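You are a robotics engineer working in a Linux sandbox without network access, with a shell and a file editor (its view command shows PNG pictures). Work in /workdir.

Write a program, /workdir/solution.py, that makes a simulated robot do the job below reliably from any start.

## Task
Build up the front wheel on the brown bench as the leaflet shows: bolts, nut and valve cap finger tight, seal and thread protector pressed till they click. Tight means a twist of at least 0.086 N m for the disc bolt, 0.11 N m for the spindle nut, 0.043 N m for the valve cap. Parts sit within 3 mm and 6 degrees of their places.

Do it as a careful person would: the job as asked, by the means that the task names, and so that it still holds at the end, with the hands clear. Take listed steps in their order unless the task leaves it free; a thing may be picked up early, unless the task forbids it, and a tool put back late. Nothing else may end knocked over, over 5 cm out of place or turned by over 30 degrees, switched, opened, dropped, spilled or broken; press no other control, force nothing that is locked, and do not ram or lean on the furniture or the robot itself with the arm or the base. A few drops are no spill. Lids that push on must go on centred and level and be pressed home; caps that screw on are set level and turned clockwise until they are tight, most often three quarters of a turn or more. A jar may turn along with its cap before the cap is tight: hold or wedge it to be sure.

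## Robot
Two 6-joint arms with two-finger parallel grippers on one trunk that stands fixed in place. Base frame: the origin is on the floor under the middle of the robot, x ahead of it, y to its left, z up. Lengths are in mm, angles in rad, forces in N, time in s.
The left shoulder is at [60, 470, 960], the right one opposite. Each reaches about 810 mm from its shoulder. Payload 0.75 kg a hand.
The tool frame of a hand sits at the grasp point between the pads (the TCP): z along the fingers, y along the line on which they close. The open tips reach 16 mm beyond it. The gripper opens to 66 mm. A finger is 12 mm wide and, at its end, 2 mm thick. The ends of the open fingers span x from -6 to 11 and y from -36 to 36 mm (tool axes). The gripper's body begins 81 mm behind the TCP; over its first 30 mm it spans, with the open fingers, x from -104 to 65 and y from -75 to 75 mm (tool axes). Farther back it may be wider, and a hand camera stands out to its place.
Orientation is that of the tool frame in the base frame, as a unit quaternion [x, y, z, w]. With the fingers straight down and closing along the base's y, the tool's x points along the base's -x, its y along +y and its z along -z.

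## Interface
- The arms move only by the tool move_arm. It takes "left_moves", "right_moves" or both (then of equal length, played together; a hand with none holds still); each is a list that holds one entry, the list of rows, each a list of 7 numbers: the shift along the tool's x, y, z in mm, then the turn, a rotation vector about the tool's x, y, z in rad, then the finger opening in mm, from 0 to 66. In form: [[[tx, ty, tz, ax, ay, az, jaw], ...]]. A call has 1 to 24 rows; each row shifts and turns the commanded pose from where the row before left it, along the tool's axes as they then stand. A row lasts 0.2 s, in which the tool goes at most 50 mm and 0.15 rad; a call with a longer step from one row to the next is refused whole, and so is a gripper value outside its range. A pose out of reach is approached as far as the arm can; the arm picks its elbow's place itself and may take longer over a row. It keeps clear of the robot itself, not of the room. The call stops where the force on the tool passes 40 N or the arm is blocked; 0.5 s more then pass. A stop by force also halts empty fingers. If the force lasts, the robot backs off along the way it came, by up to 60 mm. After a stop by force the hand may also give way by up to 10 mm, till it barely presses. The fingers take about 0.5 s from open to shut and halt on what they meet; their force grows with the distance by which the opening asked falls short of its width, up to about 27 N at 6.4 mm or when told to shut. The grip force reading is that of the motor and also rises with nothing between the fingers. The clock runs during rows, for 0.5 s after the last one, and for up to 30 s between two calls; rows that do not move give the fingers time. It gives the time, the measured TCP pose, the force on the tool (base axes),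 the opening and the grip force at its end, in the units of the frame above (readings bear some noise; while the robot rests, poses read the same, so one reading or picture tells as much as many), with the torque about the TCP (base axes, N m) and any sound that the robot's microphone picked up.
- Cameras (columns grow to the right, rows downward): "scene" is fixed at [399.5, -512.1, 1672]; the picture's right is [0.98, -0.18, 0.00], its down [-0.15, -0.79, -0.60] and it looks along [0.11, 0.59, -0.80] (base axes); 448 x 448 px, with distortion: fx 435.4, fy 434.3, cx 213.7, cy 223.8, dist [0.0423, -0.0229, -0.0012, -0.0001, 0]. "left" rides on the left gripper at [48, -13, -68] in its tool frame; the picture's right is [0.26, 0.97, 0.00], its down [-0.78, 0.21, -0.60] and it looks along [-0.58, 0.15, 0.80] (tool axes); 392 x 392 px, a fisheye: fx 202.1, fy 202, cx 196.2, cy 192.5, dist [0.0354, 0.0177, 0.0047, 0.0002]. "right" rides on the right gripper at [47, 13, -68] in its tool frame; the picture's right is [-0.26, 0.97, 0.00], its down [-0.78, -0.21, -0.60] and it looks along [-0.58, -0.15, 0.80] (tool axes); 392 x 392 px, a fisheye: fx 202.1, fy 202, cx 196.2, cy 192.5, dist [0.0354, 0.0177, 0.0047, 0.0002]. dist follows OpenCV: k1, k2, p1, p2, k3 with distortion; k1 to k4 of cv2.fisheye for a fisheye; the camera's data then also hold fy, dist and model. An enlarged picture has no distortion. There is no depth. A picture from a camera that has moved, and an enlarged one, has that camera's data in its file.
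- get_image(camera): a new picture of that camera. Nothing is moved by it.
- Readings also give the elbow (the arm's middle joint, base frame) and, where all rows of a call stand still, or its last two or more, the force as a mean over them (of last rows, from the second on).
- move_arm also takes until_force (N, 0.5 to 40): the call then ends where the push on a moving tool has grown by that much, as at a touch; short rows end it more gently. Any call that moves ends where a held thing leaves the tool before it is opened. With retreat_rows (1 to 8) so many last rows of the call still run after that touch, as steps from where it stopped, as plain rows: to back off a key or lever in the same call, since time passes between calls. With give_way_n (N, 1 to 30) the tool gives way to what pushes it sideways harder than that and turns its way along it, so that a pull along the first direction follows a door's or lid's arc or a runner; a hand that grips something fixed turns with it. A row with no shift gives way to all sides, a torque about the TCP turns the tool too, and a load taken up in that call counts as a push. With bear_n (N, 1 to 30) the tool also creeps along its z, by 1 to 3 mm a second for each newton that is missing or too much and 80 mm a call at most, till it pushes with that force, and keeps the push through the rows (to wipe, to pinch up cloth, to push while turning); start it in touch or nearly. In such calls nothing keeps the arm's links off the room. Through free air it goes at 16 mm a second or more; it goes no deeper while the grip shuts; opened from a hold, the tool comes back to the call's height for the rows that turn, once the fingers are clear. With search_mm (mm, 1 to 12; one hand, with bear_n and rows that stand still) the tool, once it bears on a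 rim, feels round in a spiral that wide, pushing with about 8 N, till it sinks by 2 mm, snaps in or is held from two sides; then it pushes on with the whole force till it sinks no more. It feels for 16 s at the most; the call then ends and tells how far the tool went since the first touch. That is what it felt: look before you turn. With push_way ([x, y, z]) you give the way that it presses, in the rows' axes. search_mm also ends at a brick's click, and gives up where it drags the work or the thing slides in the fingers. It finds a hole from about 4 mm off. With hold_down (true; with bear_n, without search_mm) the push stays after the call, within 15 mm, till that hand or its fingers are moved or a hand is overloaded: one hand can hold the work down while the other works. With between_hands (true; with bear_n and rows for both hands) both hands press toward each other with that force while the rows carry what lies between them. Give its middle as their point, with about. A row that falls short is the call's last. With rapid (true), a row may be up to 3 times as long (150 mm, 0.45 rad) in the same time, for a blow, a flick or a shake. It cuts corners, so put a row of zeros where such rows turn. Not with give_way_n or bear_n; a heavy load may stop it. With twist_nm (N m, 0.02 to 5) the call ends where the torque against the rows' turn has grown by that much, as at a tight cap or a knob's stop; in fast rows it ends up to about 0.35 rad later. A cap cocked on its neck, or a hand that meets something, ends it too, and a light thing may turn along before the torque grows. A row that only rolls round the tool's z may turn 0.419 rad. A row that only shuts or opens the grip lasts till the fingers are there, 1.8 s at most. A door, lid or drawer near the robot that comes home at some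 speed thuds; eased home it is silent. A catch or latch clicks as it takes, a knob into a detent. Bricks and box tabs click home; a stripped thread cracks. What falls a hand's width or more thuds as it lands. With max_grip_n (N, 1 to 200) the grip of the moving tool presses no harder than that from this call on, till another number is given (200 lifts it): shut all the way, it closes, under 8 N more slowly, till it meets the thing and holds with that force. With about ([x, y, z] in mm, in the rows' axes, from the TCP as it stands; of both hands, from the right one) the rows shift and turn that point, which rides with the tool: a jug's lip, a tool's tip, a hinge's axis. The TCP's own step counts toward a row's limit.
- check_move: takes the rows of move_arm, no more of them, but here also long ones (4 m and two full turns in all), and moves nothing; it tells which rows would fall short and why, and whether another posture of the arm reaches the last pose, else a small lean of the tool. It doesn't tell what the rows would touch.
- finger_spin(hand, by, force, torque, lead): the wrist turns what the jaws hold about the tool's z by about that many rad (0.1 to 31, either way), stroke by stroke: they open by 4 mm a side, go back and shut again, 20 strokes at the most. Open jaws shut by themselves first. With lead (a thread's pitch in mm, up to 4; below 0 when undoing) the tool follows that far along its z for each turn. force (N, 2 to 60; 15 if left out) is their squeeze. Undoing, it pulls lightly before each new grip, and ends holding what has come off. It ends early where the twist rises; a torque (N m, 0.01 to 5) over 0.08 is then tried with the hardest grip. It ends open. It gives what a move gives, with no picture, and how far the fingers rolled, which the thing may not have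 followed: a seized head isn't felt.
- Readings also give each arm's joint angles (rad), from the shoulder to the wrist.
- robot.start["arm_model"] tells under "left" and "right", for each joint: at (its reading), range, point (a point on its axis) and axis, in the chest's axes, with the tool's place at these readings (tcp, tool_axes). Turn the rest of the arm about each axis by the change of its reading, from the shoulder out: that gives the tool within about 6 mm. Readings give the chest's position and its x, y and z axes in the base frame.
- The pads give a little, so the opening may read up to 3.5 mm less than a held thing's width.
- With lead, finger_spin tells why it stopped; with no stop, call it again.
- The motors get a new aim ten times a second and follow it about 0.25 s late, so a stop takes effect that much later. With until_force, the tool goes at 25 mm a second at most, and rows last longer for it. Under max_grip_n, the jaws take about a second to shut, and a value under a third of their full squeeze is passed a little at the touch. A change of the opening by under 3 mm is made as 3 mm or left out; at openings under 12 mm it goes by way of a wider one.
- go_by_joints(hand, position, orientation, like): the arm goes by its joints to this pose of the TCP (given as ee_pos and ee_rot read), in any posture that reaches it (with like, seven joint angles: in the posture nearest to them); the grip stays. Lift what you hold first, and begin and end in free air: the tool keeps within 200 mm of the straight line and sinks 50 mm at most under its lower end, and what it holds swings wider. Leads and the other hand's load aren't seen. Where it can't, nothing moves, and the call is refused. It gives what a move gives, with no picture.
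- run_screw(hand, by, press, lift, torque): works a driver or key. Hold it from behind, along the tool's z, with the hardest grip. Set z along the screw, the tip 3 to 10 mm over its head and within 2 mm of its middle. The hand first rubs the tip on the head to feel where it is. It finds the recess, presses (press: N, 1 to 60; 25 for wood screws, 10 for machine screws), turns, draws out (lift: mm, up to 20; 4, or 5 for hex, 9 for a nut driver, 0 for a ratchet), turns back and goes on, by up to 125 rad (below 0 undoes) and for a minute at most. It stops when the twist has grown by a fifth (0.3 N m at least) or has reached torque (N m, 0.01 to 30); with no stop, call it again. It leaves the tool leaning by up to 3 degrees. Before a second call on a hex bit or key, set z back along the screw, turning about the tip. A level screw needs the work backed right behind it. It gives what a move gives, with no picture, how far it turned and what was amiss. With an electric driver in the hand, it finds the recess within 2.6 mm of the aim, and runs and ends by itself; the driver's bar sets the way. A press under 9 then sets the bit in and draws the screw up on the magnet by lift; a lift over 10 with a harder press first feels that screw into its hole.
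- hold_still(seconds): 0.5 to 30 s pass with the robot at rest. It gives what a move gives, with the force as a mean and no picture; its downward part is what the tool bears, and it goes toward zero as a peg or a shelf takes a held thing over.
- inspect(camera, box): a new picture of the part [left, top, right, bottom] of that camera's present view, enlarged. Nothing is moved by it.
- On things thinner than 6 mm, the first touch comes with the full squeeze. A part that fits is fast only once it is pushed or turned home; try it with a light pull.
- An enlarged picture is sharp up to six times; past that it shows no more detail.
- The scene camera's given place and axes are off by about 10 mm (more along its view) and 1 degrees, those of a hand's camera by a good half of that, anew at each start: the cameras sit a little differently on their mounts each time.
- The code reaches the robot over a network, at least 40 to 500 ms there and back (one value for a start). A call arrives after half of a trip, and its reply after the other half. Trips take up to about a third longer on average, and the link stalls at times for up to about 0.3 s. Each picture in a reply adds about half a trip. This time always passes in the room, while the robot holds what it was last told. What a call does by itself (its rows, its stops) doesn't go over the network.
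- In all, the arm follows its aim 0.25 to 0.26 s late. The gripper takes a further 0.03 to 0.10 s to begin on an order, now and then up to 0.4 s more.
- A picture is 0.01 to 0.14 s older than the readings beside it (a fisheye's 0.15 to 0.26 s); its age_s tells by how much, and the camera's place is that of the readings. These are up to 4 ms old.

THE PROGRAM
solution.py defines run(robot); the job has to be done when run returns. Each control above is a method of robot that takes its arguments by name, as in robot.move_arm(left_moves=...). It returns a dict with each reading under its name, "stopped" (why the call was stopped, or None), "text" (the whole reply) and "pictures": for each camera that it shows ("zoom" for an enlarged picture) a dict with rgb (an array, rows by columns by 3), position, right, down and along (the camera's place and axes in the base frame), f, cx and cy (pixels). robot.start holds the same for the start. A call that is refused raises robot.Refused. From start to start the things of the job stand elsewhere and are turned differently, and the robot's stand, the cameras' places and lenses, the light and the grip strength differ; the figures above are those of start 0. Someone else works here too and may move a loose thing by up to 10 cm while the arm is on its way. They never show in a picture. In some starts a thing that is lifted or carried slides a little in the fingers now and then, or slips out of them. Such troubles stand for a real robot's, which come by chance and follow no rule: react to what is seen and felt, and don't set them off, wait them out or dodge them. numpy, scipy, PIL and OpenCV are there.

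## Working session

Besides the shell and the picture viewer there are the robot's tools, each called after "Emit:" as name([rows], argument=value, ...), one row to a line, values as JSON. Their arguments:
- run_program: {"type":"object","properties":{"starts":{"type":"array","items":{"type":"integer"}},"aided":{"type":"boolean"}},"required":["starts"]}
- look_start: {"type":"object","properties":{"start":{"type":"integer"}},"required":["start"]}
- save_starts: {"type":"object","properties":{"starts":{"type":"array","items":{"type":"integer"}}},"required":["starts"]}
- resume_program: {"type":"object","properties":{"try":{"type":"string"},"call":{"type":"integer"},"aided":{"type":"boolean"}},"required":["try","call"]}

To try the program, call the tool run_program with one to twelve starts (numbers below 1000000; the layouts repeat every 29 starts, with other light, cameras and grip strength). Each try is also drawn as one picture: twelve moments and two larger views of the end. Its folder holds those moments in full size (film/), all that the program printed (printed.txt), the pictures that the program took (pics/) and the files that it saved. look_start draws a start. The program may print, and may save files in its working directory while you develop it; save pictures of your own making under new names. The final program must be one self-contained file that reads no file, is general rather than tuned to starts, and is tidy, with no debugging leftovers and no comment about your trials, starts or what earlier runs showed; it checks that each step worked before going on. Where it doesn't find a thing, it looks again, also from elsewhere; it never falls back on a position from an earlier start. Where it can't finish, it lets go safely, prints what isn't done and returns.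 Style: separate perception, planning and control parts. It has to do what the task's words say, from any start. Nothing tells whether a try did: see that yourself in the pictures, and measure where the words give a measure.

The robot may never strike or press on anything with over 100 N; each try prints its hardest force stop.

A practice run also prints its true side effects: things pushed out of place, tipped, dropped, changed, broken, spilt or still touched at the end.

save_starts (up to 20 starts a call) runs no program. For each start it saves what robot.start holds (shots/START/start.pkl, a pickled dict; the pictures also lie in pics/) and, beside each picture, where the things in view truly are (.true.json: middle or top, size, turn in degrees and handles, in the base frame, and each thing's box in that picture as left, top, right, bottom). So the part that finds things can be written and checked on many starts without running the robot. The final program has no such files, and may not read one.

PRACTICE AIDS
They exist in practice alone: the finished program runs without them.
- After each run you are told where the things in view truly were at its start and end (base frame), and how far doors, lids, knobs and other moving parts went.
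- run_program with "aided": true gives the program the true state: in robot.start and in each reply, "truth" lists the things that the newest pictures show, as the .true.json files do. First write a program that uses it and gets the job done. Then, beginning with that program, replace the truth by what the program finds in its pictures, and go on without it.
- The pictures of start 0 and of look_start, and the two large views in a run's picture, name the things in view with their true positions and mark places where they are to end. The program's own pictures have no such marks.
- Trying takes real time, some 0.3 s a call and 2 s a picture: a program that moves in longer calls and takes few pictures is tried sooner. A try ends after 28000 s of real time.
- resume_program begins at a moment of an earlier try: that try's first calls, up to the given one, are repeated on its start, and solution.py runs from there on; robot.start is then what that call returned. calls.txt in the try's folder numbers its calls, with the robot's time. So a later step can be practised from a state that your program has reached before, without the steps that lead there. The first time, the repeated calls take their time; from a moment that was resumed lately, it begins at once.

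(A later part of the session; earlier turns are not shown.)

```bash
cd /workdir; ls; ls runs | tail -15; wc -l src/*.py
```

```text
dev
mont.py
pics
runs
shots
solution.py
src
src_060
src_062
src_064
start0
063_start74
063_start75
063_start79
064_start104
064_start106
064_start108
064_start109
064_start111
064_start115
064_start87
064_start90
064_start93
064_start96
064_start97
064_start99
   174 src/a_geometry.py
    21 src/b_parts.py
   313 src/c_vision.py
   149 src/c_wshapes.py
   114 src/d_calib.py
   352 src/e_sight.py
   645 src/f_plan.py
   224 src/g_arm.py
   186 src/h_handling.py
   292 src/i_shop.py
   453 src/j_steps.py
    51 src/k_main.py
  2974 total
```

```bash
cd /workdir; cat src/h_handling.py
```

```text
# =====================================================================================
# Control: taking, carrying and setting down the small parts
# =====================================================================================

class Hand:
    """An arm with its camera and what it holds."""

    def __init__(self, arm, eye):
        self.arm, self.eye, self.planner, self.room = arm, eye, arm.planner, arm.planner.room
        self.part, self.hold = None, None

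    @property
    def foot(self):
        """The middle of the held part's underside, in the tool's frame."""
        return self.hold[:3, 3]

    @property
    def lean(self):
        """The lean at which the held part is upright."""
        return lean_of(inverse(self.hold))

    def park(self, lean=10 * DEG):
        """Stands out of the other arm's way."""
        tool = hand_pose(self.planner.linkage.shoulder + [260 + 200 * np.sin(lean), 0, 40], 0, lean)
        if not np.allclose(tool, self.arm.goal):
            self.arm.travel(tool)

    def find_fingers(self):
        pictures = []
        for lean in np.array([10, 30, 50, 20, 40, 0]) * DEG:
            self.park(lean)
            pictures.append(self.eye.look_at_fingers())
            if len(pictures) > 2 and self.eye.check_fingers(pictures, 1 - 0.06 * len(pictures)):
                return
        raise Trouble(f"the {self.arm.side} camera can't make out the fingers")

    def grasp_for(self, part, leans=None):
        """The best plain grip with one of these leans; without them, the best of any sort."""
        kind, ignore = part.kind, (part, part.stand)
        if part.lying and leans is None:
            return self.planner.moving_grasp(part)
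        if part.lying:
            return self.planner.lying_grasp(part, leans)
        grasp = self.planner.grasp(kind, part.place, LEANS if leans is None else leans,
                                   heading(part.pose[:3, 0]), ignore)
        if grasp.tool is None and leans is None:
            return self.planner.cramped_grasp(kind, part.place, ignore)
        return grasp

    def hover(self, part, leans):
        """Stands some way over the grip on a part; gives the poses that lead from there to here."""
        grasp = self.grasp_for(part, leans)
        if grasp.tool is None:
            raise Trouble(f"no free way to the {part.kind.name}")
        way = self.planner.way_out(grasp, 16, (part, part.stand))
        self.arm.jaw = grasp.opening
        self.arm.travel(way[-1])
        return way

    def see(self, part, reach):
        if not self.eye.check_part(part, reach):
            raise Lost(part, "where it was")
        self.room.note(part)

    def glance(self, place):
        """Notes any parts that have come to stand round this place."""
        middle = np.array([place[0], place[1], BENCH])
        found = self.eye.find_parts(self.eye.look(middle + 10 * UP, 80), middle,
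                                    self.room.small_posts())
        for part in likeliest_parts([item for item in found if item[0] > 1.2], []):
            say("glance", part.kind.name, part.place)
            self.room.note(part)

    def glance_ahead(self, place):
        """Looks, past the held part, at the place where it is to stand."""
        yaw, lean = self.planner.bearing_of(place), 20 * DEG if self.part.lying else self.lean
        tools = [hand_pose(place + height * UP - back * level(yaw + turn), yaw + turn, lean)
                 for height, back, turn in product((130, 160), (60, 30, 0), (0, 0.5, -0.5))]
        self.arm.travel(max(tools, key=lambda tool: (
            self.planner.reaches(tool), min(self.planner.clearance(tool, 40, load=self.arm.load), 25))))
        self.glance(place)

    def take(self, part, leans=None):
        """Takes a part. One that lies counts as upright from then on if leans are given."""
        arm, kind = self.arm, part.kind
        clear, part.landmark = 6 if part.lying else int((kind.height - kind.toe + 9) / 5), None
        self.hover(part, leans)
        self.see(part, 22)
        self.glance(part.middle)
        way, planned = self.hover(part, leans), part.middle
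        arm.follow(way[clear::2][::-1])
        self.see(part, 5)
        way = [shifted(tool, part.middle - planned) for tool in way]
        arm.settle(way[clear], PAD, side=1.5, height=2)
        arm.follow(way[clear - 1::-1])
        arm.settle(way[0], PAD, side=0.9, height=0.9)
        if part.lying and leans is None:
            self.part, self.hold = part, inverse(arm.tool) @ part.pose
        else:
            self.part, self.hold, part.pose = part, hold_of(arm.tool, part), pose(at=part.place)
        arm.grip(kind.squeeze)
        say("took", kind.name, arm.width)
        arm.load = apply(self.hold, post_points((0, 0), kind.width / 2, 0, kind.height, 2))
        self.room.posts.pop(part, None)
        arm.follow(way[1:6] + way[6::2])
        self.check_grip()

    def holds(self):
        """A hard part shows in the opening; a soft one may have to be seen."""
        kind, width = self.part.kind, self.arm.width
        if not kind.squeeze:
            return kind.width - 5 < width < (kind.height if kind is BOLT else kind.width) + 3
        if abs(width - kind.squeeze) > 0.8:
            return width > kind.squeeze
        seen = self.eye.check_held(kind, self.hold)
        return seen is not None and length(seen[:3, 3] - self.foot) < 3

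    def check_grip(self):
        if not self.holds():
            raise Lost(self.part, "in the fingers")

    def see_hold(self):
        self.check_grip()
        seen = self.eye.check_held(self.part.kind, self.hold)
        say("hold", self.part.kind.name, self.arm.width, None if seen is None else twist_between(self.hold, seen) / [1, 1, 1, DEG, DEG, DEG])
        if seen is not None:
            self.hold = seen

    def tool_for(self, place, yaw):
        """The tool's pose, with this heading, in which the held part stands upright at the place."""
        return pose(rot_z(yaw - yaw_of(inverse(self.hold))), place) @ inverse(self.hold)

    def put(self, place, turn, stand=None):
        """Stands the held part on the bench or in a stand."""
        arm, part = self.arm, self.part
        tool = self.planner.grasp(part.kind, place, [self.lean], turn, [stand]).tool
        if tool is None:
            raise Trouble(f"no way to set the {part.kind.name} down")
        yaw, depth = yaw_of(tool), stand.top[2] - place[2] if stand else 0
        arm.travel(self.tool_for(place + (depth + 20) * UP, yaw))
        self.see_hold()
        arm.settle(self.tool_for(place + (depth + 5) * UP, yaw), self.foot, side=1.0)
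        tool = kept_above(self.tool_for(place, yaw), place[2] + min(part.kind.toe - 1, depth + 2))
        arm.move(shifted(tool, -UP), step=3)
        if arm.at(self.foot)[2] > apply(tool, self.foot)[2] + 1.2:
            arm.shift(-4 * UP, step=2)
        say("put", part.kind.name, arm.at(self.foot) - place)
        if arm.at(self.foot)[2] > apply(tool, self.foot)[2] + 3:
            raise Trouble(f"something is in the way of the {part.kind.name}")
        self.leave(pose((tool @ self.hold)[:3, :3], place), stand)

    def lay(self, place, turn):
        """Lays the held part on the bench, as it lay before it was taken but for the turn."""
        lies = lying_pose(self.part.kind, place, turn)
        tool = lies @ inverse(self.hold)
        self.arm.travel(shifted(tool, 25 * UP))
        self.check_grip()
        self.arm.settle(shifted(tool, 6 * UP), side=2)
        self.arm.move(tool, step=2)
        self.leave(lies, None)

    def leave(self, where, stand):
        part = self.part
        part.pose, part.landmark, part.stand = where, None, stand
        self.room.note(part)
        self.let_go(max(top for *_, top in self.room.posts[part]))

    def let_go(self, top):
        """Opens the fingers and lifts them over this height."""
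        self.arm.grip(max(self.part.kind.width, self.arm.width) + 9)
        self.part, self.arm.load = None, ()
        self.arm.rise(top + 10)

    def withdraw(self):
        """Lifts the hand away from whatever it was at."""
        arm = self.arm
        arm.weight = 0.0
        arm.relax()
        if self.part is None:
            arm.load = ()
            arm.grip(arm.width + 9)
        arm.rise(SPINDLE_TOP + 20 + (self.part.kind.toe if self.part else 0))
        if self.part is None:
            arm.grip(arm.OPEN)
```

```bash
cd /workdir; cat src/i_shop.py src/k_main.py
```

```text
# =====================================================================================
# Control: getting to know the workplace, and fetching parts in it
# =====================================================================================

STANDS = {BOLT: (COLLAR, 7.5), WASHER: (NUT, 10)}     # what can bear a part, and how high


class Workshop:
    """The two hands, the wheel and the parts."""

    def __init__(self, robot):
        self.room = Room()
        linkages = {side: Linkage(shoulder) for side, shoulder in SHOULDERS.items()}
        self.calibration = Calibration(linkages)
        arms = [Arm(robot, side, self.calibration, Planner(linkage, self.room))
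                for side, linkage in linkages.items()]
        self.left, self.right = self.hands = [Hand(arm, Eye(robot, arm)) for arm in arms]
        self.parts, self.lost, self.disc = [], set(), None
        self.mounted = {}       # the parts that are on the wheel, with the stroke that suits each
        self.landmark, self.hub_shape = None, HUB_SHAPE

    def get_bearings(self):
        for hand in (self.right, self.left):
            hand.find_fingers()
        self.find_wheel()
        for hand, count in ((self.left, 11), (self.right, 7)):
            self.calibrate(hand, count)
            hand.park()

    def find_wheel(self):
        hand = self.left
        for x, y, distance in ((620, 230, 330), (600, 230, 260), (560, 60, 300), (620, 400, 300)):
            middle = np.array([x, y, FLANGE])
            hand.arm.travel(hand.planner.views(middle, distance)[0][1])
            fit = hand.eye.find_hub(middle, 150)
            if fit is not None:
                self.mark_wheel(fit.pose)
                return
        raise Trouble("the wheel's hub isn't to be seen")

    def note_wheel(self):
        wheel = self.calibration.landmarks[self.landmark]
        for part, _ in self.mounted.values():
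            part.pose = pose(at=apply(wheel @ inverse(self.room.wheel), part.place))
        self.room.note_wheel(wheel)

    def mark_wheel(self, seen):
        """Makes the hub, seen in a new place, a new landmark."""
        guess = upright(seen, [*seen[:2, 3], FLANGE])
        self.landmark = self.calibration.new_landmark(guess, [30, 30, 0.3, 1e-3, 1e-3, 0.1])
        self.note_wheel()

    def watch_wheel(self):
        """Looks whether the wheel has shifted on the bench, and if so measures it anew."""
        hand, hub = self.use(self.left), self.room.hub
        hand.arm.jaw = hand.arm.OPEN
        for reach, (_, tool) in zip((8, 25, 60, 110), hand.planner.views(hub, 190)):
            hand.arm.travel(tool)
            fit = hand.eye.check_hub(self.hub_shape, [self.room.wheel], reach)
            if fit is not None:
                shift = hand.eye.picture.on_level(fit.pose[:3, 3], hub[2]) - hub
                turn = twist_between(self.room.wheel, fit.pose)[5]
                say("wheel", shift, turn / DEG, fit.support)
                if length(shift) + 50 * abs(turn) > 0.9:
                    self.mark_wheel(fit.pose)
                    self.calibrate(hand, 4)
                return
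        raise Trouble("the wheel's hub isn't to be seen")

    def calibrate(self, hand, count):
        """Looks at the hub from many postures, which brings out the errors of the readings."""
        seen, side, views = 0, hand.arm.side, hand.planner.varied_views(self.room.hub, 2 * count)
        for tool in islice(views, 3 * count):
            hand.arm.travel(tool)
            reach = 14 if seen > 3 else 40 if seen else 60
            fit = hand.eye.check_hub(self.hub_shape, [self.room.wheel], reach)
            if fit is None:
                views.append(tool)
                continue
            self.calibration.add(side, hand.eye.picture, self.landmark, fit, 0.004)
            self.note_wheel()
            seen += 1
            if seen == count:
                break
        if seen < 4:
            raise Trouble(f"the {side} camera can't make out the hub")

    def scan(self, cells, choice):
        """Gives a picture of each patch of the bench, by the hand that has the better view."""
        plan = [(cell, *max(((hand, hand.planner.views(cell)) for hand in self.hands),
                            key=lambda option: [merit for merit, _ in option[1]])) for cell in cells]
        for cell, hand, views in sorted(plan, key=lambda item: item[1].arm.side):
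            if views:
                self.use(hand).arm.travel(views[choice % len(views)][1])
                yield hand.eye, hand.eye.look(cell + 10 * UP, 90), cell

    def use(self, hand):
        """Gives the hand, with the other one out of its way."""
        (self.right if hand is self.left else self.left).park()
        return hand

    def survey(self):
        """Finds all the parts, looking from other sides as long as one is missing."""
        found = []
        for choice in (0, 2, 5):
            for eye, picture, cell in self.scan(bench_cells(self.room.hub), choice):
                found += eye.find_parts(picture, cell)
                if self.disc is None:
                    self.disc = eye.find_disc(picture, cell)
            self.parts = likeliest_parts(found, [] if self.disc is None else [self.disc])
            if self.disc is not None and len(self.parts) == sum(s.count for s in KIT.values()):
                break
        if self.disc is None:
            raise Missing("the brake disc isn't to be seen")
        self.note_parts()

    def note_parts(self):
        self.room.note_disc(self.disc)
        for part in self.parts:
            self.room.note(part)
            if KIT[part.kind].rest and not part.lying:
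                part.stand = part.kind
                self.room.posts[part.kind] = [(*part.place[:2], 22, BENCH + 20)]
        if BOLT in self.room.posts:
            self.room.posts[BOLT] = rack_posts([p.place for p in self.parts if p.stand is BOLT])

    def seek(self, part):
        """Looks for a part near its last place and then all over the bench; tells if it's found."""
        self.room.posts.pop(part, None)
        if part.stand is not None and any(eye.check_part(part, 4, support=0.7)
                                          for eye, _, _ in self.scan([part.place], 0)):
            self.room.note(part)
            return True
        others = [post for other in self.parts for post in self.room.posts.get(other, ())]
        cells = sorted(bench_cells(self.room.hub), key=lambda cell: length(cell - part.place))
        for some, choice in ((cells[:9], 0), (cells[9:], 0), (cells, 2), (cells, 5)):
            found = [item for eye, picture, cell in self.scan(some, choice)
                     for item in eye.find_parts(picture, cell, others, DROPPED_KIT)]
            for seen in likeliest_parts(found, []):
                if seen.kind is part.kind:
                    part.pose, part.landmark = seen.pose, None
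                    part.stand = BOLT if seen.kind is BOLT and not seen.lying else None
                    self.room.forget(part.middle)
                    self.room.note(part)
                    say("found again", part.kind.name, part.middle, part.lying)
                    return True
        return False

    def seek_disc(self, near):
        """Looks for the disc, first round this place; gives its pose."""
        hand = self.use(self.left)
        cells = sorted(disc_cells(self.room.hub), key=lambda cell: length((cell - near)[:2]))
        for choice, cell in product((0, 3, 7), cells):
            for _, tool in hand.planner.views(cell, 280)[choice:choice + 1]:
                hand.arm.travel(tool)
                disc = hand.eye.find_fallen_disc(cell)
                if disc is not None:
                    self.room.note_disc(disc)
                    return disc
        raise Missing("the brake disc isn't to be seen")

    def clear_hands(self):
        """Lifts the hands and sets down what they hold."""
        for hand in self.hands:
            if hand.part in self.parts and not hand.holds():
                self.lost.add(hand.part)
            if hand.part in self.lost or hand.part not in self.parts:
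                hand.part = None
            hand.withdraw()
        for hand in self.hands:
            if hand.part is not None:
                self.set_down(self.use(hand))

    def recover(self, trouble):
        """Clears the hands after a step went wrong, and finds what has gone astray."""
        if isinstance(trouble, Lost):
            self.lost.add(trouble.part)
        self.clear_hands()
        if self.mounted:
            with suppress(Trouble):     # the disc may lie askew on the hub
                self.watch_wheel()
        for part in list(self.lost):
            found = self.seek(part)
            if part in self.parts and not found:
                raise Missing(f"the {part.kind.name} isn't to be seen")
            if found and part not in self.parts:
                self.parts.append(part)
                self.mounted = {name: item for name, item in self.mounted.items()
                                if item[0] is not part}
            self.lost.remove(part)

    def part(self, kind):
        for part in sorted(self.parts, key=lambda part: part.lying):
            if part.kind is kind:
                return part
        self.parts.append(Part(kind, pose(at=self.room.hub)))
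        raise Lost(self.parts[-1], "to be seen")

    def mount(self, name, part, stroke, place):
        """Notes that a part is on the wheel and no longer one of the loose ones."""
        part.pose, part.stand = pose(at=place), None
        self.parts.remove(part)
        self.mounted[name] = part, stroke

    def best_hand(self, part, leans=None):
        """The hand that can take a part best, and the merit of its grip."""
        return max(((hand, hand.grasp_for(part, leans).merit) for hand in self.hands),
                   key=lambda option: option[1])

    def fetch(self, kind, leans):
        """Brings a part into the left hand, which is to hold it with one of these leans."""
        part = self.part(kind)
        for _ in range(3):
            if part.lying or self.left.grasp_for(part, leans).tool is None:
                (self.ferry_to_stand if kind in STANDS else self.ferry)(part, leans)
        self.use(self.left).take(part, leans)

    def ready_to_raise(self, part):
        """Lays a lying part, if need be, such that it can be stood up; gives the hand for that."""
        lying = LYING[part.kind]
        for _ in range(3):
            for _ in range(1 + lying.reversible):
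                hand, merit = self.best_hand(part, lying.leans)
                if merit > 33:
                    return hand
                part.pose = turned(part.pose, rot_z(np.pi * lying.reversible), part.middle)
            hand, merit = self.best_hand(part)
            say("relay", part.kind.name, hand.arm.side, merit)
            if merit < -4:
                break
            self.use(hand).take(part)
            self.set_down(hand)
        raise Trouble(f"no way to stand the {part.kind.name} up")

    def ready_to_ferry(self, part, leans, later):
        """The hand that is to take a standing part, and any leans that suit its new place too."""
        (hand, merit), taker = self.best_hand(part), (self.left.planner, leans)
        if merit < -2:
            raise Trouble(f"no free way to the {part.kind.name}")
        spot = handover_spot(self.room, [Handover(part.kind, [taker, (hand.planner, LEANS)]), *later])
        fitting = [lean for lean in LEANS if spot is not None and Handover(
            part.kind, [taker, (hand.planner, [lean])]).rate(spot)[0] > 36]
        return hand, fitting if hand.grasp_for(part, fitting).merit > 0 else None

    def ferry(self, part, leans, later=()):
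        """Stands a part where the left hand can take it with one of these leans."""
        if part.lying:
            hand, fitting = self.ready_to_raise(part), LYING[part.kind].leans
        else:
            hand, fitting = self.ready_to_ferry(part, leans, later)
        self.use(hand).take(part, fitting)
        self.set_down(hand, leans, later)

    def set_down(self, hand, leans=LEANS, later=()):
        """Sets the held part on a free place; if it can be, on one that suits the left hand."""
        part, takers = hand.part, [(self.left.planner, leans), (hand.planner, LEANS[2:])]
        best, spare = (Handover(part.kind, [(hand.planner, [hand.lean]), taker]) for taker in takers)
        plans = [[best, *later]] * 3 + [[spare]] * 2
        if part.lying:
            plans = [[Relay(part.kind, hand.hold, hand.planner, [h.planner for h in self.hands])]] * 3
        for plan in plans:
            spot = handover_spot(self.room, plan)
            if spot is not None:
                hand.glance_ahead(spot)
                if self.room.is_free(spot):
                    return (hand.lay if part.lying else hand.put)(spot, plan[0].rate(spot)[1])
        raise Trouble("there is no free place on the bench")

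    def ferry_to_stand(self, part, leans):
        """Hands over a part that can't be taken off the bare bench, with another as its stand."""
        kind, height = STANDS[part.kind]
        stand, choice = self.part(kind), LYING[part.kind].leans if part.lying else LEANS
        hand = self.ready_to_raise(part) if part.lying else self.best_hand(part, choice)[0]

        def handover(choice):
            return Handover(part.kind, [(hand.planner, choice), (self.left.planner, leans)], height)

        def fitting(merit):
            return [lean for lean in choice
                    if handover([lean]).rate(stand.place, [stand, part])[0] > merit]

        choice = [lean for lean in choice if hand.grasp_for(part, [lean]).merit > 0]
        if stand.lying or not (fitting(38) or part.stand is stand):
            self.ferry(stand, LEANS, [handover(choice)])
        if part.stand is not stand:
            self.use(hand).hover(stand, LEANS)
            hand.see(stand, 15)
        self.use(hand).take(part, fitting(38) or fitting(0))
        _, turn = handover([hand.lean]).rate(stand.place, [stand])
        hand.put(stand.place + height * UP, turn, stand)


# =====================================================================================
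# The job
# =====================================================================================

def leaflet(shop):
    """The steps in their order, each with what it achieves."""
    fitter = Fitter(shop)
    return [("finding the wheel", shop.get_bearings),
            ("finding the parts", shop.survey),
            (TUBE.name, partial(fitter.slip_on, TUBE)),
            (BEARING.name, fitter.fit_bearing),
            (SEAL.name, fitter.fit_seal),
            ("brake disc", DiscStep(shop).fit),
            *((f"{BOLT.name} {n + 1}", partial(fitter.fit_bolt, n)) for n in range(4)),
            (COLLAR.name, partial(fitter.slip_on, COLLAR)),
            (WASHER.name, partial(fitter.slip_on, WASHER)),
            (NUT.name, fitter.fit_nut),
            (CAP.name, fitter.fit_cap),
            (PROTECTOR.name, fitter.fit_protector)]


def carry_out(shop, step):
    """Tries a step a few times; gives the trouble that remains, or None."""
    trouble = None
    for _ in range(7):
        try:
            if trouble is not None:
                shop.recover(trouble)
            return step()
        except Trouble as error:
            say("TROUBLE", error, loud=True)
            trouble = error
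        if isinstance(trouble, Missing):
            break
    return trouble


def run(robot):
    shop = Workshop(robot)
    steps = leaflet(shop)
    for index, (_, step) in enumerate(steps):
        trouble = carry_out(shop, step)
        if trouble is not None:
            print(f"Not done, as {trouble}: {', '.join(name for name, _ in steps[index:])}")
            break
    try:
        shop.clear_hands()
        for hand in shop.hands:
            hand.park()
    except Trouble as trouble:
        print(f"The hands aren't clear, as {trouble}")
```

```bash
cd /workdir; cat src/c_vision.py
```

```text
# =====================================================================================
# Perception: pictures, and fitting the known shapes to their edges
# =====================================================================================

class Picture:
    """A picture with its lens. `camera` is the best known pose, `reported` the robot's own."""

    def __init__(self, data):
        self.data, self.rgb = data, data["rgb"]
        u, _, v = np.linalg.svd(np.c_[data["right"], data["down"], data["along"]])
        self.reported = self.camera = pose(u @ v, data["position"])
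        self.size, self.centre = self.rgb.shape[1], np.array([data["cx"], data["cy"]]) - 0.5
        self.tone = cv2.GaussianBlur(16 * np.sqrt(self.rgb.astype(np.float32) + 5), (0, 0), 0.8)
        self.free = np.zeros(self.rgb.shape[:2], np.float32)
        self.free[2:-2, 2:-2] = 1
        self.screens = []

    def lens(self, points):
        """Pixels of points that are given in the camera's own axes."""
        d = self.data
        xy = points[..., :2] / np.maximum(points[..., 2:], 1e-3)
        if d.get("model") == "fisheye":
            angle = np.arctan2(length(points[..., :2]), points[..., 2])[..., None]
            xy = unit(points[..., :2]) * angle * np.polyval([*d["dist"][::-1], 1], angle ** 2)
        elif "dist" in d:
            k1, k2, _, _, k3 = d["dist"]
            xy = xy * np.polyval([k3, k2, k1, 1], np.minimum(length(xy) ** 2, 1))[..., None]
        return xy * [d["f"], d.get("fy", d["f"])] + self.centre

    def pixels(self, points):
        return self.lens(apply(inverse(self.camera), points))

    def at_height(self, pixel, z):
        """Where the ray through a pixel of an enlarged picture meets the level z."""
        ray = self.camera[:3, :3] @ [*(pixel - self.centre), self.data["f"]]
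        return self.camera[:3, 3] + ray * (z - self.camera[2, 3]) / ray[2]

    def on_level(self, point, z):
        """The place on the level z that shows where this point does."""
        eye = self.camera[:3, 3]
        return eye + (point - eye) * (z - eye[2]) / (point - eye)[2]

    def scale_at(self, point):
        """Pixels to the mm."""
        return self.data["f"] / max(apply(inverse(self.camera), point)[2], 1.0)

    def hide(self, points, margin=2):
        """Leaves out what the hull of these points covers."""
        hull = cv2.convexHull(np.clip(self.pixels(points), -9000, 9000).astype(np.int32))
        cv2.fillConvexPoly(self.free, hull, 0)
        cv2.polylines(self.free, [hull], True, 0, 2 * margin + 1)

    def keep(self, points):
        """Leaves out all but what the hull of these points covers."""
        before = self.free.copy()
        self.hide(points, 0)
        self.free = before - self.free

    def unscreened(self, points):
        """Which points, in the camera's axes, lie behind none of the screens (convex bodies)."""
        shown = np.ones(len(points), bool)
        for faces in self.screens:
            rates = points @ faces[:, :3].T + 1e-9
            crossings = -faces[:, 3] / rates
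            shown &= (np.where(rates < 0, crossings, 0).max(1)
                      > np.where(rates > 0, crossings, 1).min(1).clip(max=0.98))
        return shown

    @staticmethod
    def sample(layer, pixels):
        flat = np.clip(pixels, -9, 9000).astype(np.float32).reshape(-1, pixels.shape[-2], 2)
        out = [cv2.remap(layer, flat[i:i + 30000], None, cv2.INTER_LINEAR,
                         borderMode=cv2.BORDER_REPLICATE) for i in range(0, len(flat), 30000)]
        return np.concatenate(out).reshape(pixels.shape[:-1] + layer.shape[2:])

    def contrast(self, pixels, normals, gap=1.0):
        """Size of the step in colour across each of these edge points."""
        step = (self.sample(self.tone, pixels + gap * normals)
                - self.sample(self.tone, pixels - gap * normals))
        return colour_step(step) * self.sample(self.free, pixels)

    def colour(self, points):
        """Median colour at those of the points that are in view, or None."""
        pixels = self.pixels(points)
        seen = self.sample(self.free, pixels) > 0.5
        if seen.mean() < 0.25:
            return None
        return np.median(self.sample(self.rgb, pixels)[seen], axis=0)


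def colour_step(step):
    """Size of a difference in tone, with a change of hue counting more than one of shade."""
    grey = step.mean(-1)
    return np.sqrt(grey ** 2 + 3 * ((step - grey[..., None]) ** 2).mean(-1))


@dataclass
class Shape:
    """The edges by which a thing is known, in its own frame, and what may hide them."""
    edges: np.ndarray = field(default_factory=lambda: np.zeros((0, 6)))
    walls: tuple = ()
    solids: tuple = ()

    def __add__(self, other):
        return Shape(np.vstack([self.edges, other.edges]), self.walls + other.walls,
                     self.solids + other.solids)

    def narrowed(self, factor):
        """The same shape squashed along y."""
        return Shape(self.edges * np.tile([1, factor, 1], 2), (),
                     tuple((x, y, factor * r, low, high) for x, y, r, low, high in self.solids))

    def moved(self, frame):
        """Its edges after a change of pose."""
        return Shape(np.hstack([apply(frame, self.edges[:, :3]),
                                self.edges[:, 3:] @ frame[:3, :3].T]))

    def above(self, z):
        return Shape(self.edges[self.edges[:, 2] > z],
                     tuple((x, y, r, max(low, z), high) for x, y, r, low, high in self.walls
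                           if high > z + 3), self.solids)

    def seen_from(self, eye):
        """Points and directions of the edges and outlines that show from there."""
        edges = [self.edges]
        for x, y, radius, low, high in self.walls:
            toward = eye[:2] - [x, y]
            spread = np.arccos(min(radius / length(toward), 1))
            for side in (-spread, spread):
                foot = radius * level(heading(toward) + side) + [x, y, 0]
                edges.append(line(foot + low * UP, foot + high * UP).edges)
        edges = np.vstack(edges)
        points, sight = edges[:, :3], eye - edges[:, :3]
        shown = np.ones(len(edges), bool)
        for x, y, radius, low, high in self.solids:
            ends = np.sort((np.array([low + 0.2, high - 0.2]) - points[:, 2:])
                           / (sight[:, 2:] + 1e-9)).clip(0, 1)
            to_axis = [x, y] - points[:, :2]
            t = ((to_axis * sight[:, :2]).sum(1) / (length(sight[:, :2]) ** 2 + 1e-9))
            gap = length(to_axis - t.clip(ends[:, 0], ends[:, 1])[:, None] * sight[:, :2])
            shown &= (gap > radius - 0.15) | (ends[:, 0] == ends[:, 1])
        return edges[shown, :3], edges[shown, 3:]


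def line(a, b, spacing=1.5):
    a, b = np.array(a, float), np.array(b, float)
    count = max(2, int(length(b - a) / spacing))
    t = (np.arange(count)[:, None] + 1) / (count + 1)
    return Shape(np.hstack([a + t * (b - a), np.tile(unit(b - a), (count, 1))]))


def ring(radius, z, at=(0, 0), count=None):
    angles = np.linspace(0, 2 * np.pi, count or int(16 + 2 * radius), endpoint=False)
    return Shape(np.hstack([radius * level(angles) + [at[0], at[1], z], level(angles + np.pi / 2)]))


def arc(radius, start, end, count=6):
    angles = np.linspace(start, end, count)
    return Shape(np.hstack([radius * level(angles), level(angles + np.pi / 2)]))


def polygon(corners, spacing=1.5):
    return sum((line(a, b, spacing) for a, b in zip(corners, np.roll(corners, -1, 0))), Shape())


def hexagon(across, z):
    """Its flats face along y."""
    return polygon(across / np.sqrt(3) * level(SIXTHS) + z * UP, 1.2)


def hexagon_ridges(across, low, high):
    return sum((line(corner + low * UP, corner + high * UP)
                for corner in across / np.sqrt(3) * level(SIXTHS)), Shape())


def solid(radius, low, high, at=(0, 0)):
    return Shape(solids=((at[0], at[1], radius, low, high),))


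def wall(radius, low, high, at=(0, 0)):
    return Shape(walls=((at[0], at[1], radius, low, high),)) + solid(radius, low, high, at)


def sleeve(radius, bore, height):
    return sum((ring(r, z) for r, z in product((radius - 0.3, bore), (0, height))),
               wall(radius, 0, height))


@dataclass
class Fit:
    """A shape matched in a picture: its pose, the same from the camera, and how sure it is."""
    pose: np.ndarray
    from_camera: np.ndarray
    information: np.ndarray
    support: float
    in_view: float

    def good(self, support=0.6, in_view=0.4):
        return self.support >= support and self.in_view >= in_view


def outline(picture, shape, from_camera):
    """The shape's points that face the camera, their pixels and the edges' normals there."""
    points, along = shape.seen_from(inverse(from_camera)[:3, 3])
    shown = picture.unscreened(apply(from_camera, points))
    points, along = points[shown], along[shown]
    pixels = picture.lens(apply(from_camera, points))
    tangents = unit(picture.lens(apply(from_camera, points + 0.05 * along)) - pixels)
    return points, pixels, tangents[:, ::-1] * [1, -1]


def nearest_edges(picture, pixels, normals, reach):
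    """For each point the distance to the likeliest edge along its normal, and a weight."""
    half = np.ceil(2.5 * reach) + 3
    offsets = np.arange(-half, half + 0.1, 0.5)
    probes = pixels[:, None] + offsets[:, None] * normals[:, None]
    tones = picture.sample(picture.tone, probes)
    slope = colour_step(tones[:, 4:] - tones[:, :-4])
    before, here, after, offsets = slope[:, :-2], slope[:, 1:-1], slope[:, 2:], offsets[3:-3]
    peaks = (here > before) & (here >= after) & (here > 3.5)
    peaks &= picture.sample(picture.free, probes)[:, 3:-3] > 0.99
    score = peaks * np.minimum(here, 40) * np.exp(-0.5 * (offsets / reach) ** 2)
    best = np.arange(len(pixels)), score.argmax(1)
    bend = np.minimum(before[best] - 2 * here[best] + after[best], -1e-6)
    found = score[best] > 0
    distance = offsets[best[1]] + 0.25 * (before[best] - after[best]) / bend
    return np.where(found, distance, 0), found * np.minimum(here[best] / 15, 1)


def fit_shape(picture, shape, guess, slack, reaches=(3, 2, 2, 1.5, 1, 1)):
    """Moves the shape from a guess onto the picture's edges; slack is the guess's spread."""
    start = from_camera = inverse(picture.camera) @ guess
    prior = np.diag(1 / np.square(slack))
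    for reach in reaches:
        points, pixels, normals = outline(picture, shape, from_camera)
        free = picture.sample(picture.free, pixels) > 0.5 if len(points) else np.zeros(1, bool)
        if free.sum() < 8:
            return Fit(guess, start, np.zeros((6, 6)), 0.0, 0.0)
        points, pixels, normals = points[free], pixels[free], normals[free]
        distance, weight = nearest_edges(picture, pixels, normals, reach)
        pull = np.stack([((picture.lens(apply(from_camera, points + 0.01 * axis)) - pixels)
                          * normals).sum(1) / 0.01 for axis in np.eye(3)], 1)
        slopes = np.hstack([pull, np.cross(points, pull)])
        step, drift = np.zeros(6), twist_between(start, from_camera)
        for _ in range(4):
            trust = weight / (1 + ((distance - slopes @ step) / (0.5 * reach)) ** 2) / reach ** 2
            information = slopes.T @ (slopes * trust[:, None])
            step = np.linalg.solve(information + prior,
                                   slopes.T @ (trust * distance) - prior @ drift)
        from_camera = nudged(from_camera, step)
    found = picture.camera @ from_camera
    limit = max(0.9, 0.3 * picture.scale_at(found[:3, 3]))
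    on_edge = (weight > 0.3) & (np.abs(distance - slopes @ step) < limit)
    return Fit(found, from_camera, information, on_edge.mean(), free.mean())


def edge_score(picture, shape, guess, gap=1.5):
    """How well the shape in this pose lies on edges, from 0 to 1."""
    _, pixels, normals = outline(picture, shape, inverse(picture.camera) @ guess)
    contrast = picture.contrast(pixels, normals, gap)
    return (contrast / (contrast + 10)).mean()


def sweep_shape(picture, shape, guesses, reach, gap=1.5, keep=1):
    """Slides each guess level by up to reach mm; gives the poses that lie best on edges."""
    found = []
    for guess in guesses:
        points, pixels, normals = outline(picture, shape, inverse(picture.camera) @ guess)
        if not len(points):
            continue
        thin = slice(None, None, max(1, len(points) // 70))
        middle = apply(guess, [0, 0, np.median(points[:, 2])])
        half = min(reach * picture.scale_at(middle), picture.size / 2)
        steps = np.arange(-np.ceil(half / gap), np.ceil(half / gap) + 1) * gap
        shifts = np.stack(np.meshgrid(steps, steps), -1).reshape(-1, 2)
        shifts = shifts[length(shifts) <= half + gap]
        contrast = picture.contrast(pixels[thin] + shifts[:, None], normals[thin], gap)
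        score = (contrast / (contrast + 15)).mean(1)
        for _ in range(keep):
            best = score.argmax()
            place = picture.at_height(picture.pixels(middle) + shifts[best], middle[2])
            found.append((score[best], shifted(guess, place - middle)))
            score[length(shifts - shifts[best]) < 4 * gap] = 0
    return [guess for _, guess in sorted(found, key=lambda item: -item[0])]


def search_shape(picture, shape, guesses, reach, slack, tries=4, gap=2.0):
    """The best fit of a shape within reach mm of any of the guesses."""
    starts = sweep_shape(picture, shape, guesses, reach, gap, keep=2)[:tries] or guesses[:1]
    fits = [fit_shape(picture, shape, start, slack) for start in starts]
    return max(fits, key=lambda fit: fit.support * min(fit.in_view, 0.6))


def spot_rings(picture, middle, reach, radii, grain=0.5, count=6):
    """Places on the level of middle round which edges run at these radii, with their scores."""
    def square(half):
        steps = np.arange(-int(half / grain), int(half / grain) + 1) * grain
        return steps + 1j * steps[:, None]

    grid, spokes = square(reach + max(radii)), square(max(radii) + 3 * grain)
    places = middle + np.stack([grid.real, grid.imag, 0 * grid.real], -1)
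    pixels = picture.pixels(places)
    along_y, along_x = np.gradient(picture.sample(picture.tone, pixels), axis=(0, 1))
    edges = ((along_x + 1j * along_y) ** 2).mean(-1)
    edges *= picture.sample(picture.free, pixels) / (np.abs(edges) + 9)
    band = sum(np.exp(-0.5 * ((np.abs(spokes) - r) / grain) ** 2) / r for r in radii)
    kernel = band / band.sum() * np.exp(2j * np.angle(spokes))
    score = cv2.filter2D(edges.real, -1, kernel.real) + cv2.filter2D(edges.imag, -1, kernel.imag)
    peaks = (score == cv2.dilate(score, np.ones((15, 15)))) & (np.abs(grid) < reach)
    order = np.argsort(-score[peaks])[:count]
    return list(zip(places[peaks][order], score[peaks][order]))
```

```bash
cd /workdir; ls runs/064_start115; grep -n "trouble\|TROUBLE\|glance\|no free" runs/064_start115/said.txt | tail -70
```

```text
calls.txt
film
film.png
log.pkl
pics
printed.txt
said.txt
solution.py
state_101.pkl
state_1072.pkl
state_1424.pkl
state_274.pkl
state_319.pkl
state_436.pkl
state_560.pkl
state_697.pkl
48:[447 505s] TROUBLE the dust seal isn't where it was @see<take<fetch<fetch
342:[1475 2100s] TROUBLE no free way to the disc bolt @hover<take<fetch<fetch
348:[1525 2164s] TROUBLE no free way to the disc bolt @hover<take<fetch<fetch
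354:[1585 2254s] TROUBLE no free way to the disc bolt @hover<take<fetch<fetch
360:[1631 2314s] TROUBLE no free way to the disc bolt @hover<take<fetch<fetch
366:[1673 2371s] TROUBLE no free way to the disc bolt @hover<take<fetch<fetch
372:[1717 2432s] TROUBLE no free way to the disc bolt @hover<take<fetch<fetch
378:[1761 2491s] TROUBLE no free way to the disc bolt @hover<take<fetch<fetch
379:[1761 2491s] hover:54 < take:90 < fetch:216 < fetch:28 < fit_bolt:270 < carry_out:29 < run:18 Trouble('no free way to the disc bolt')
```

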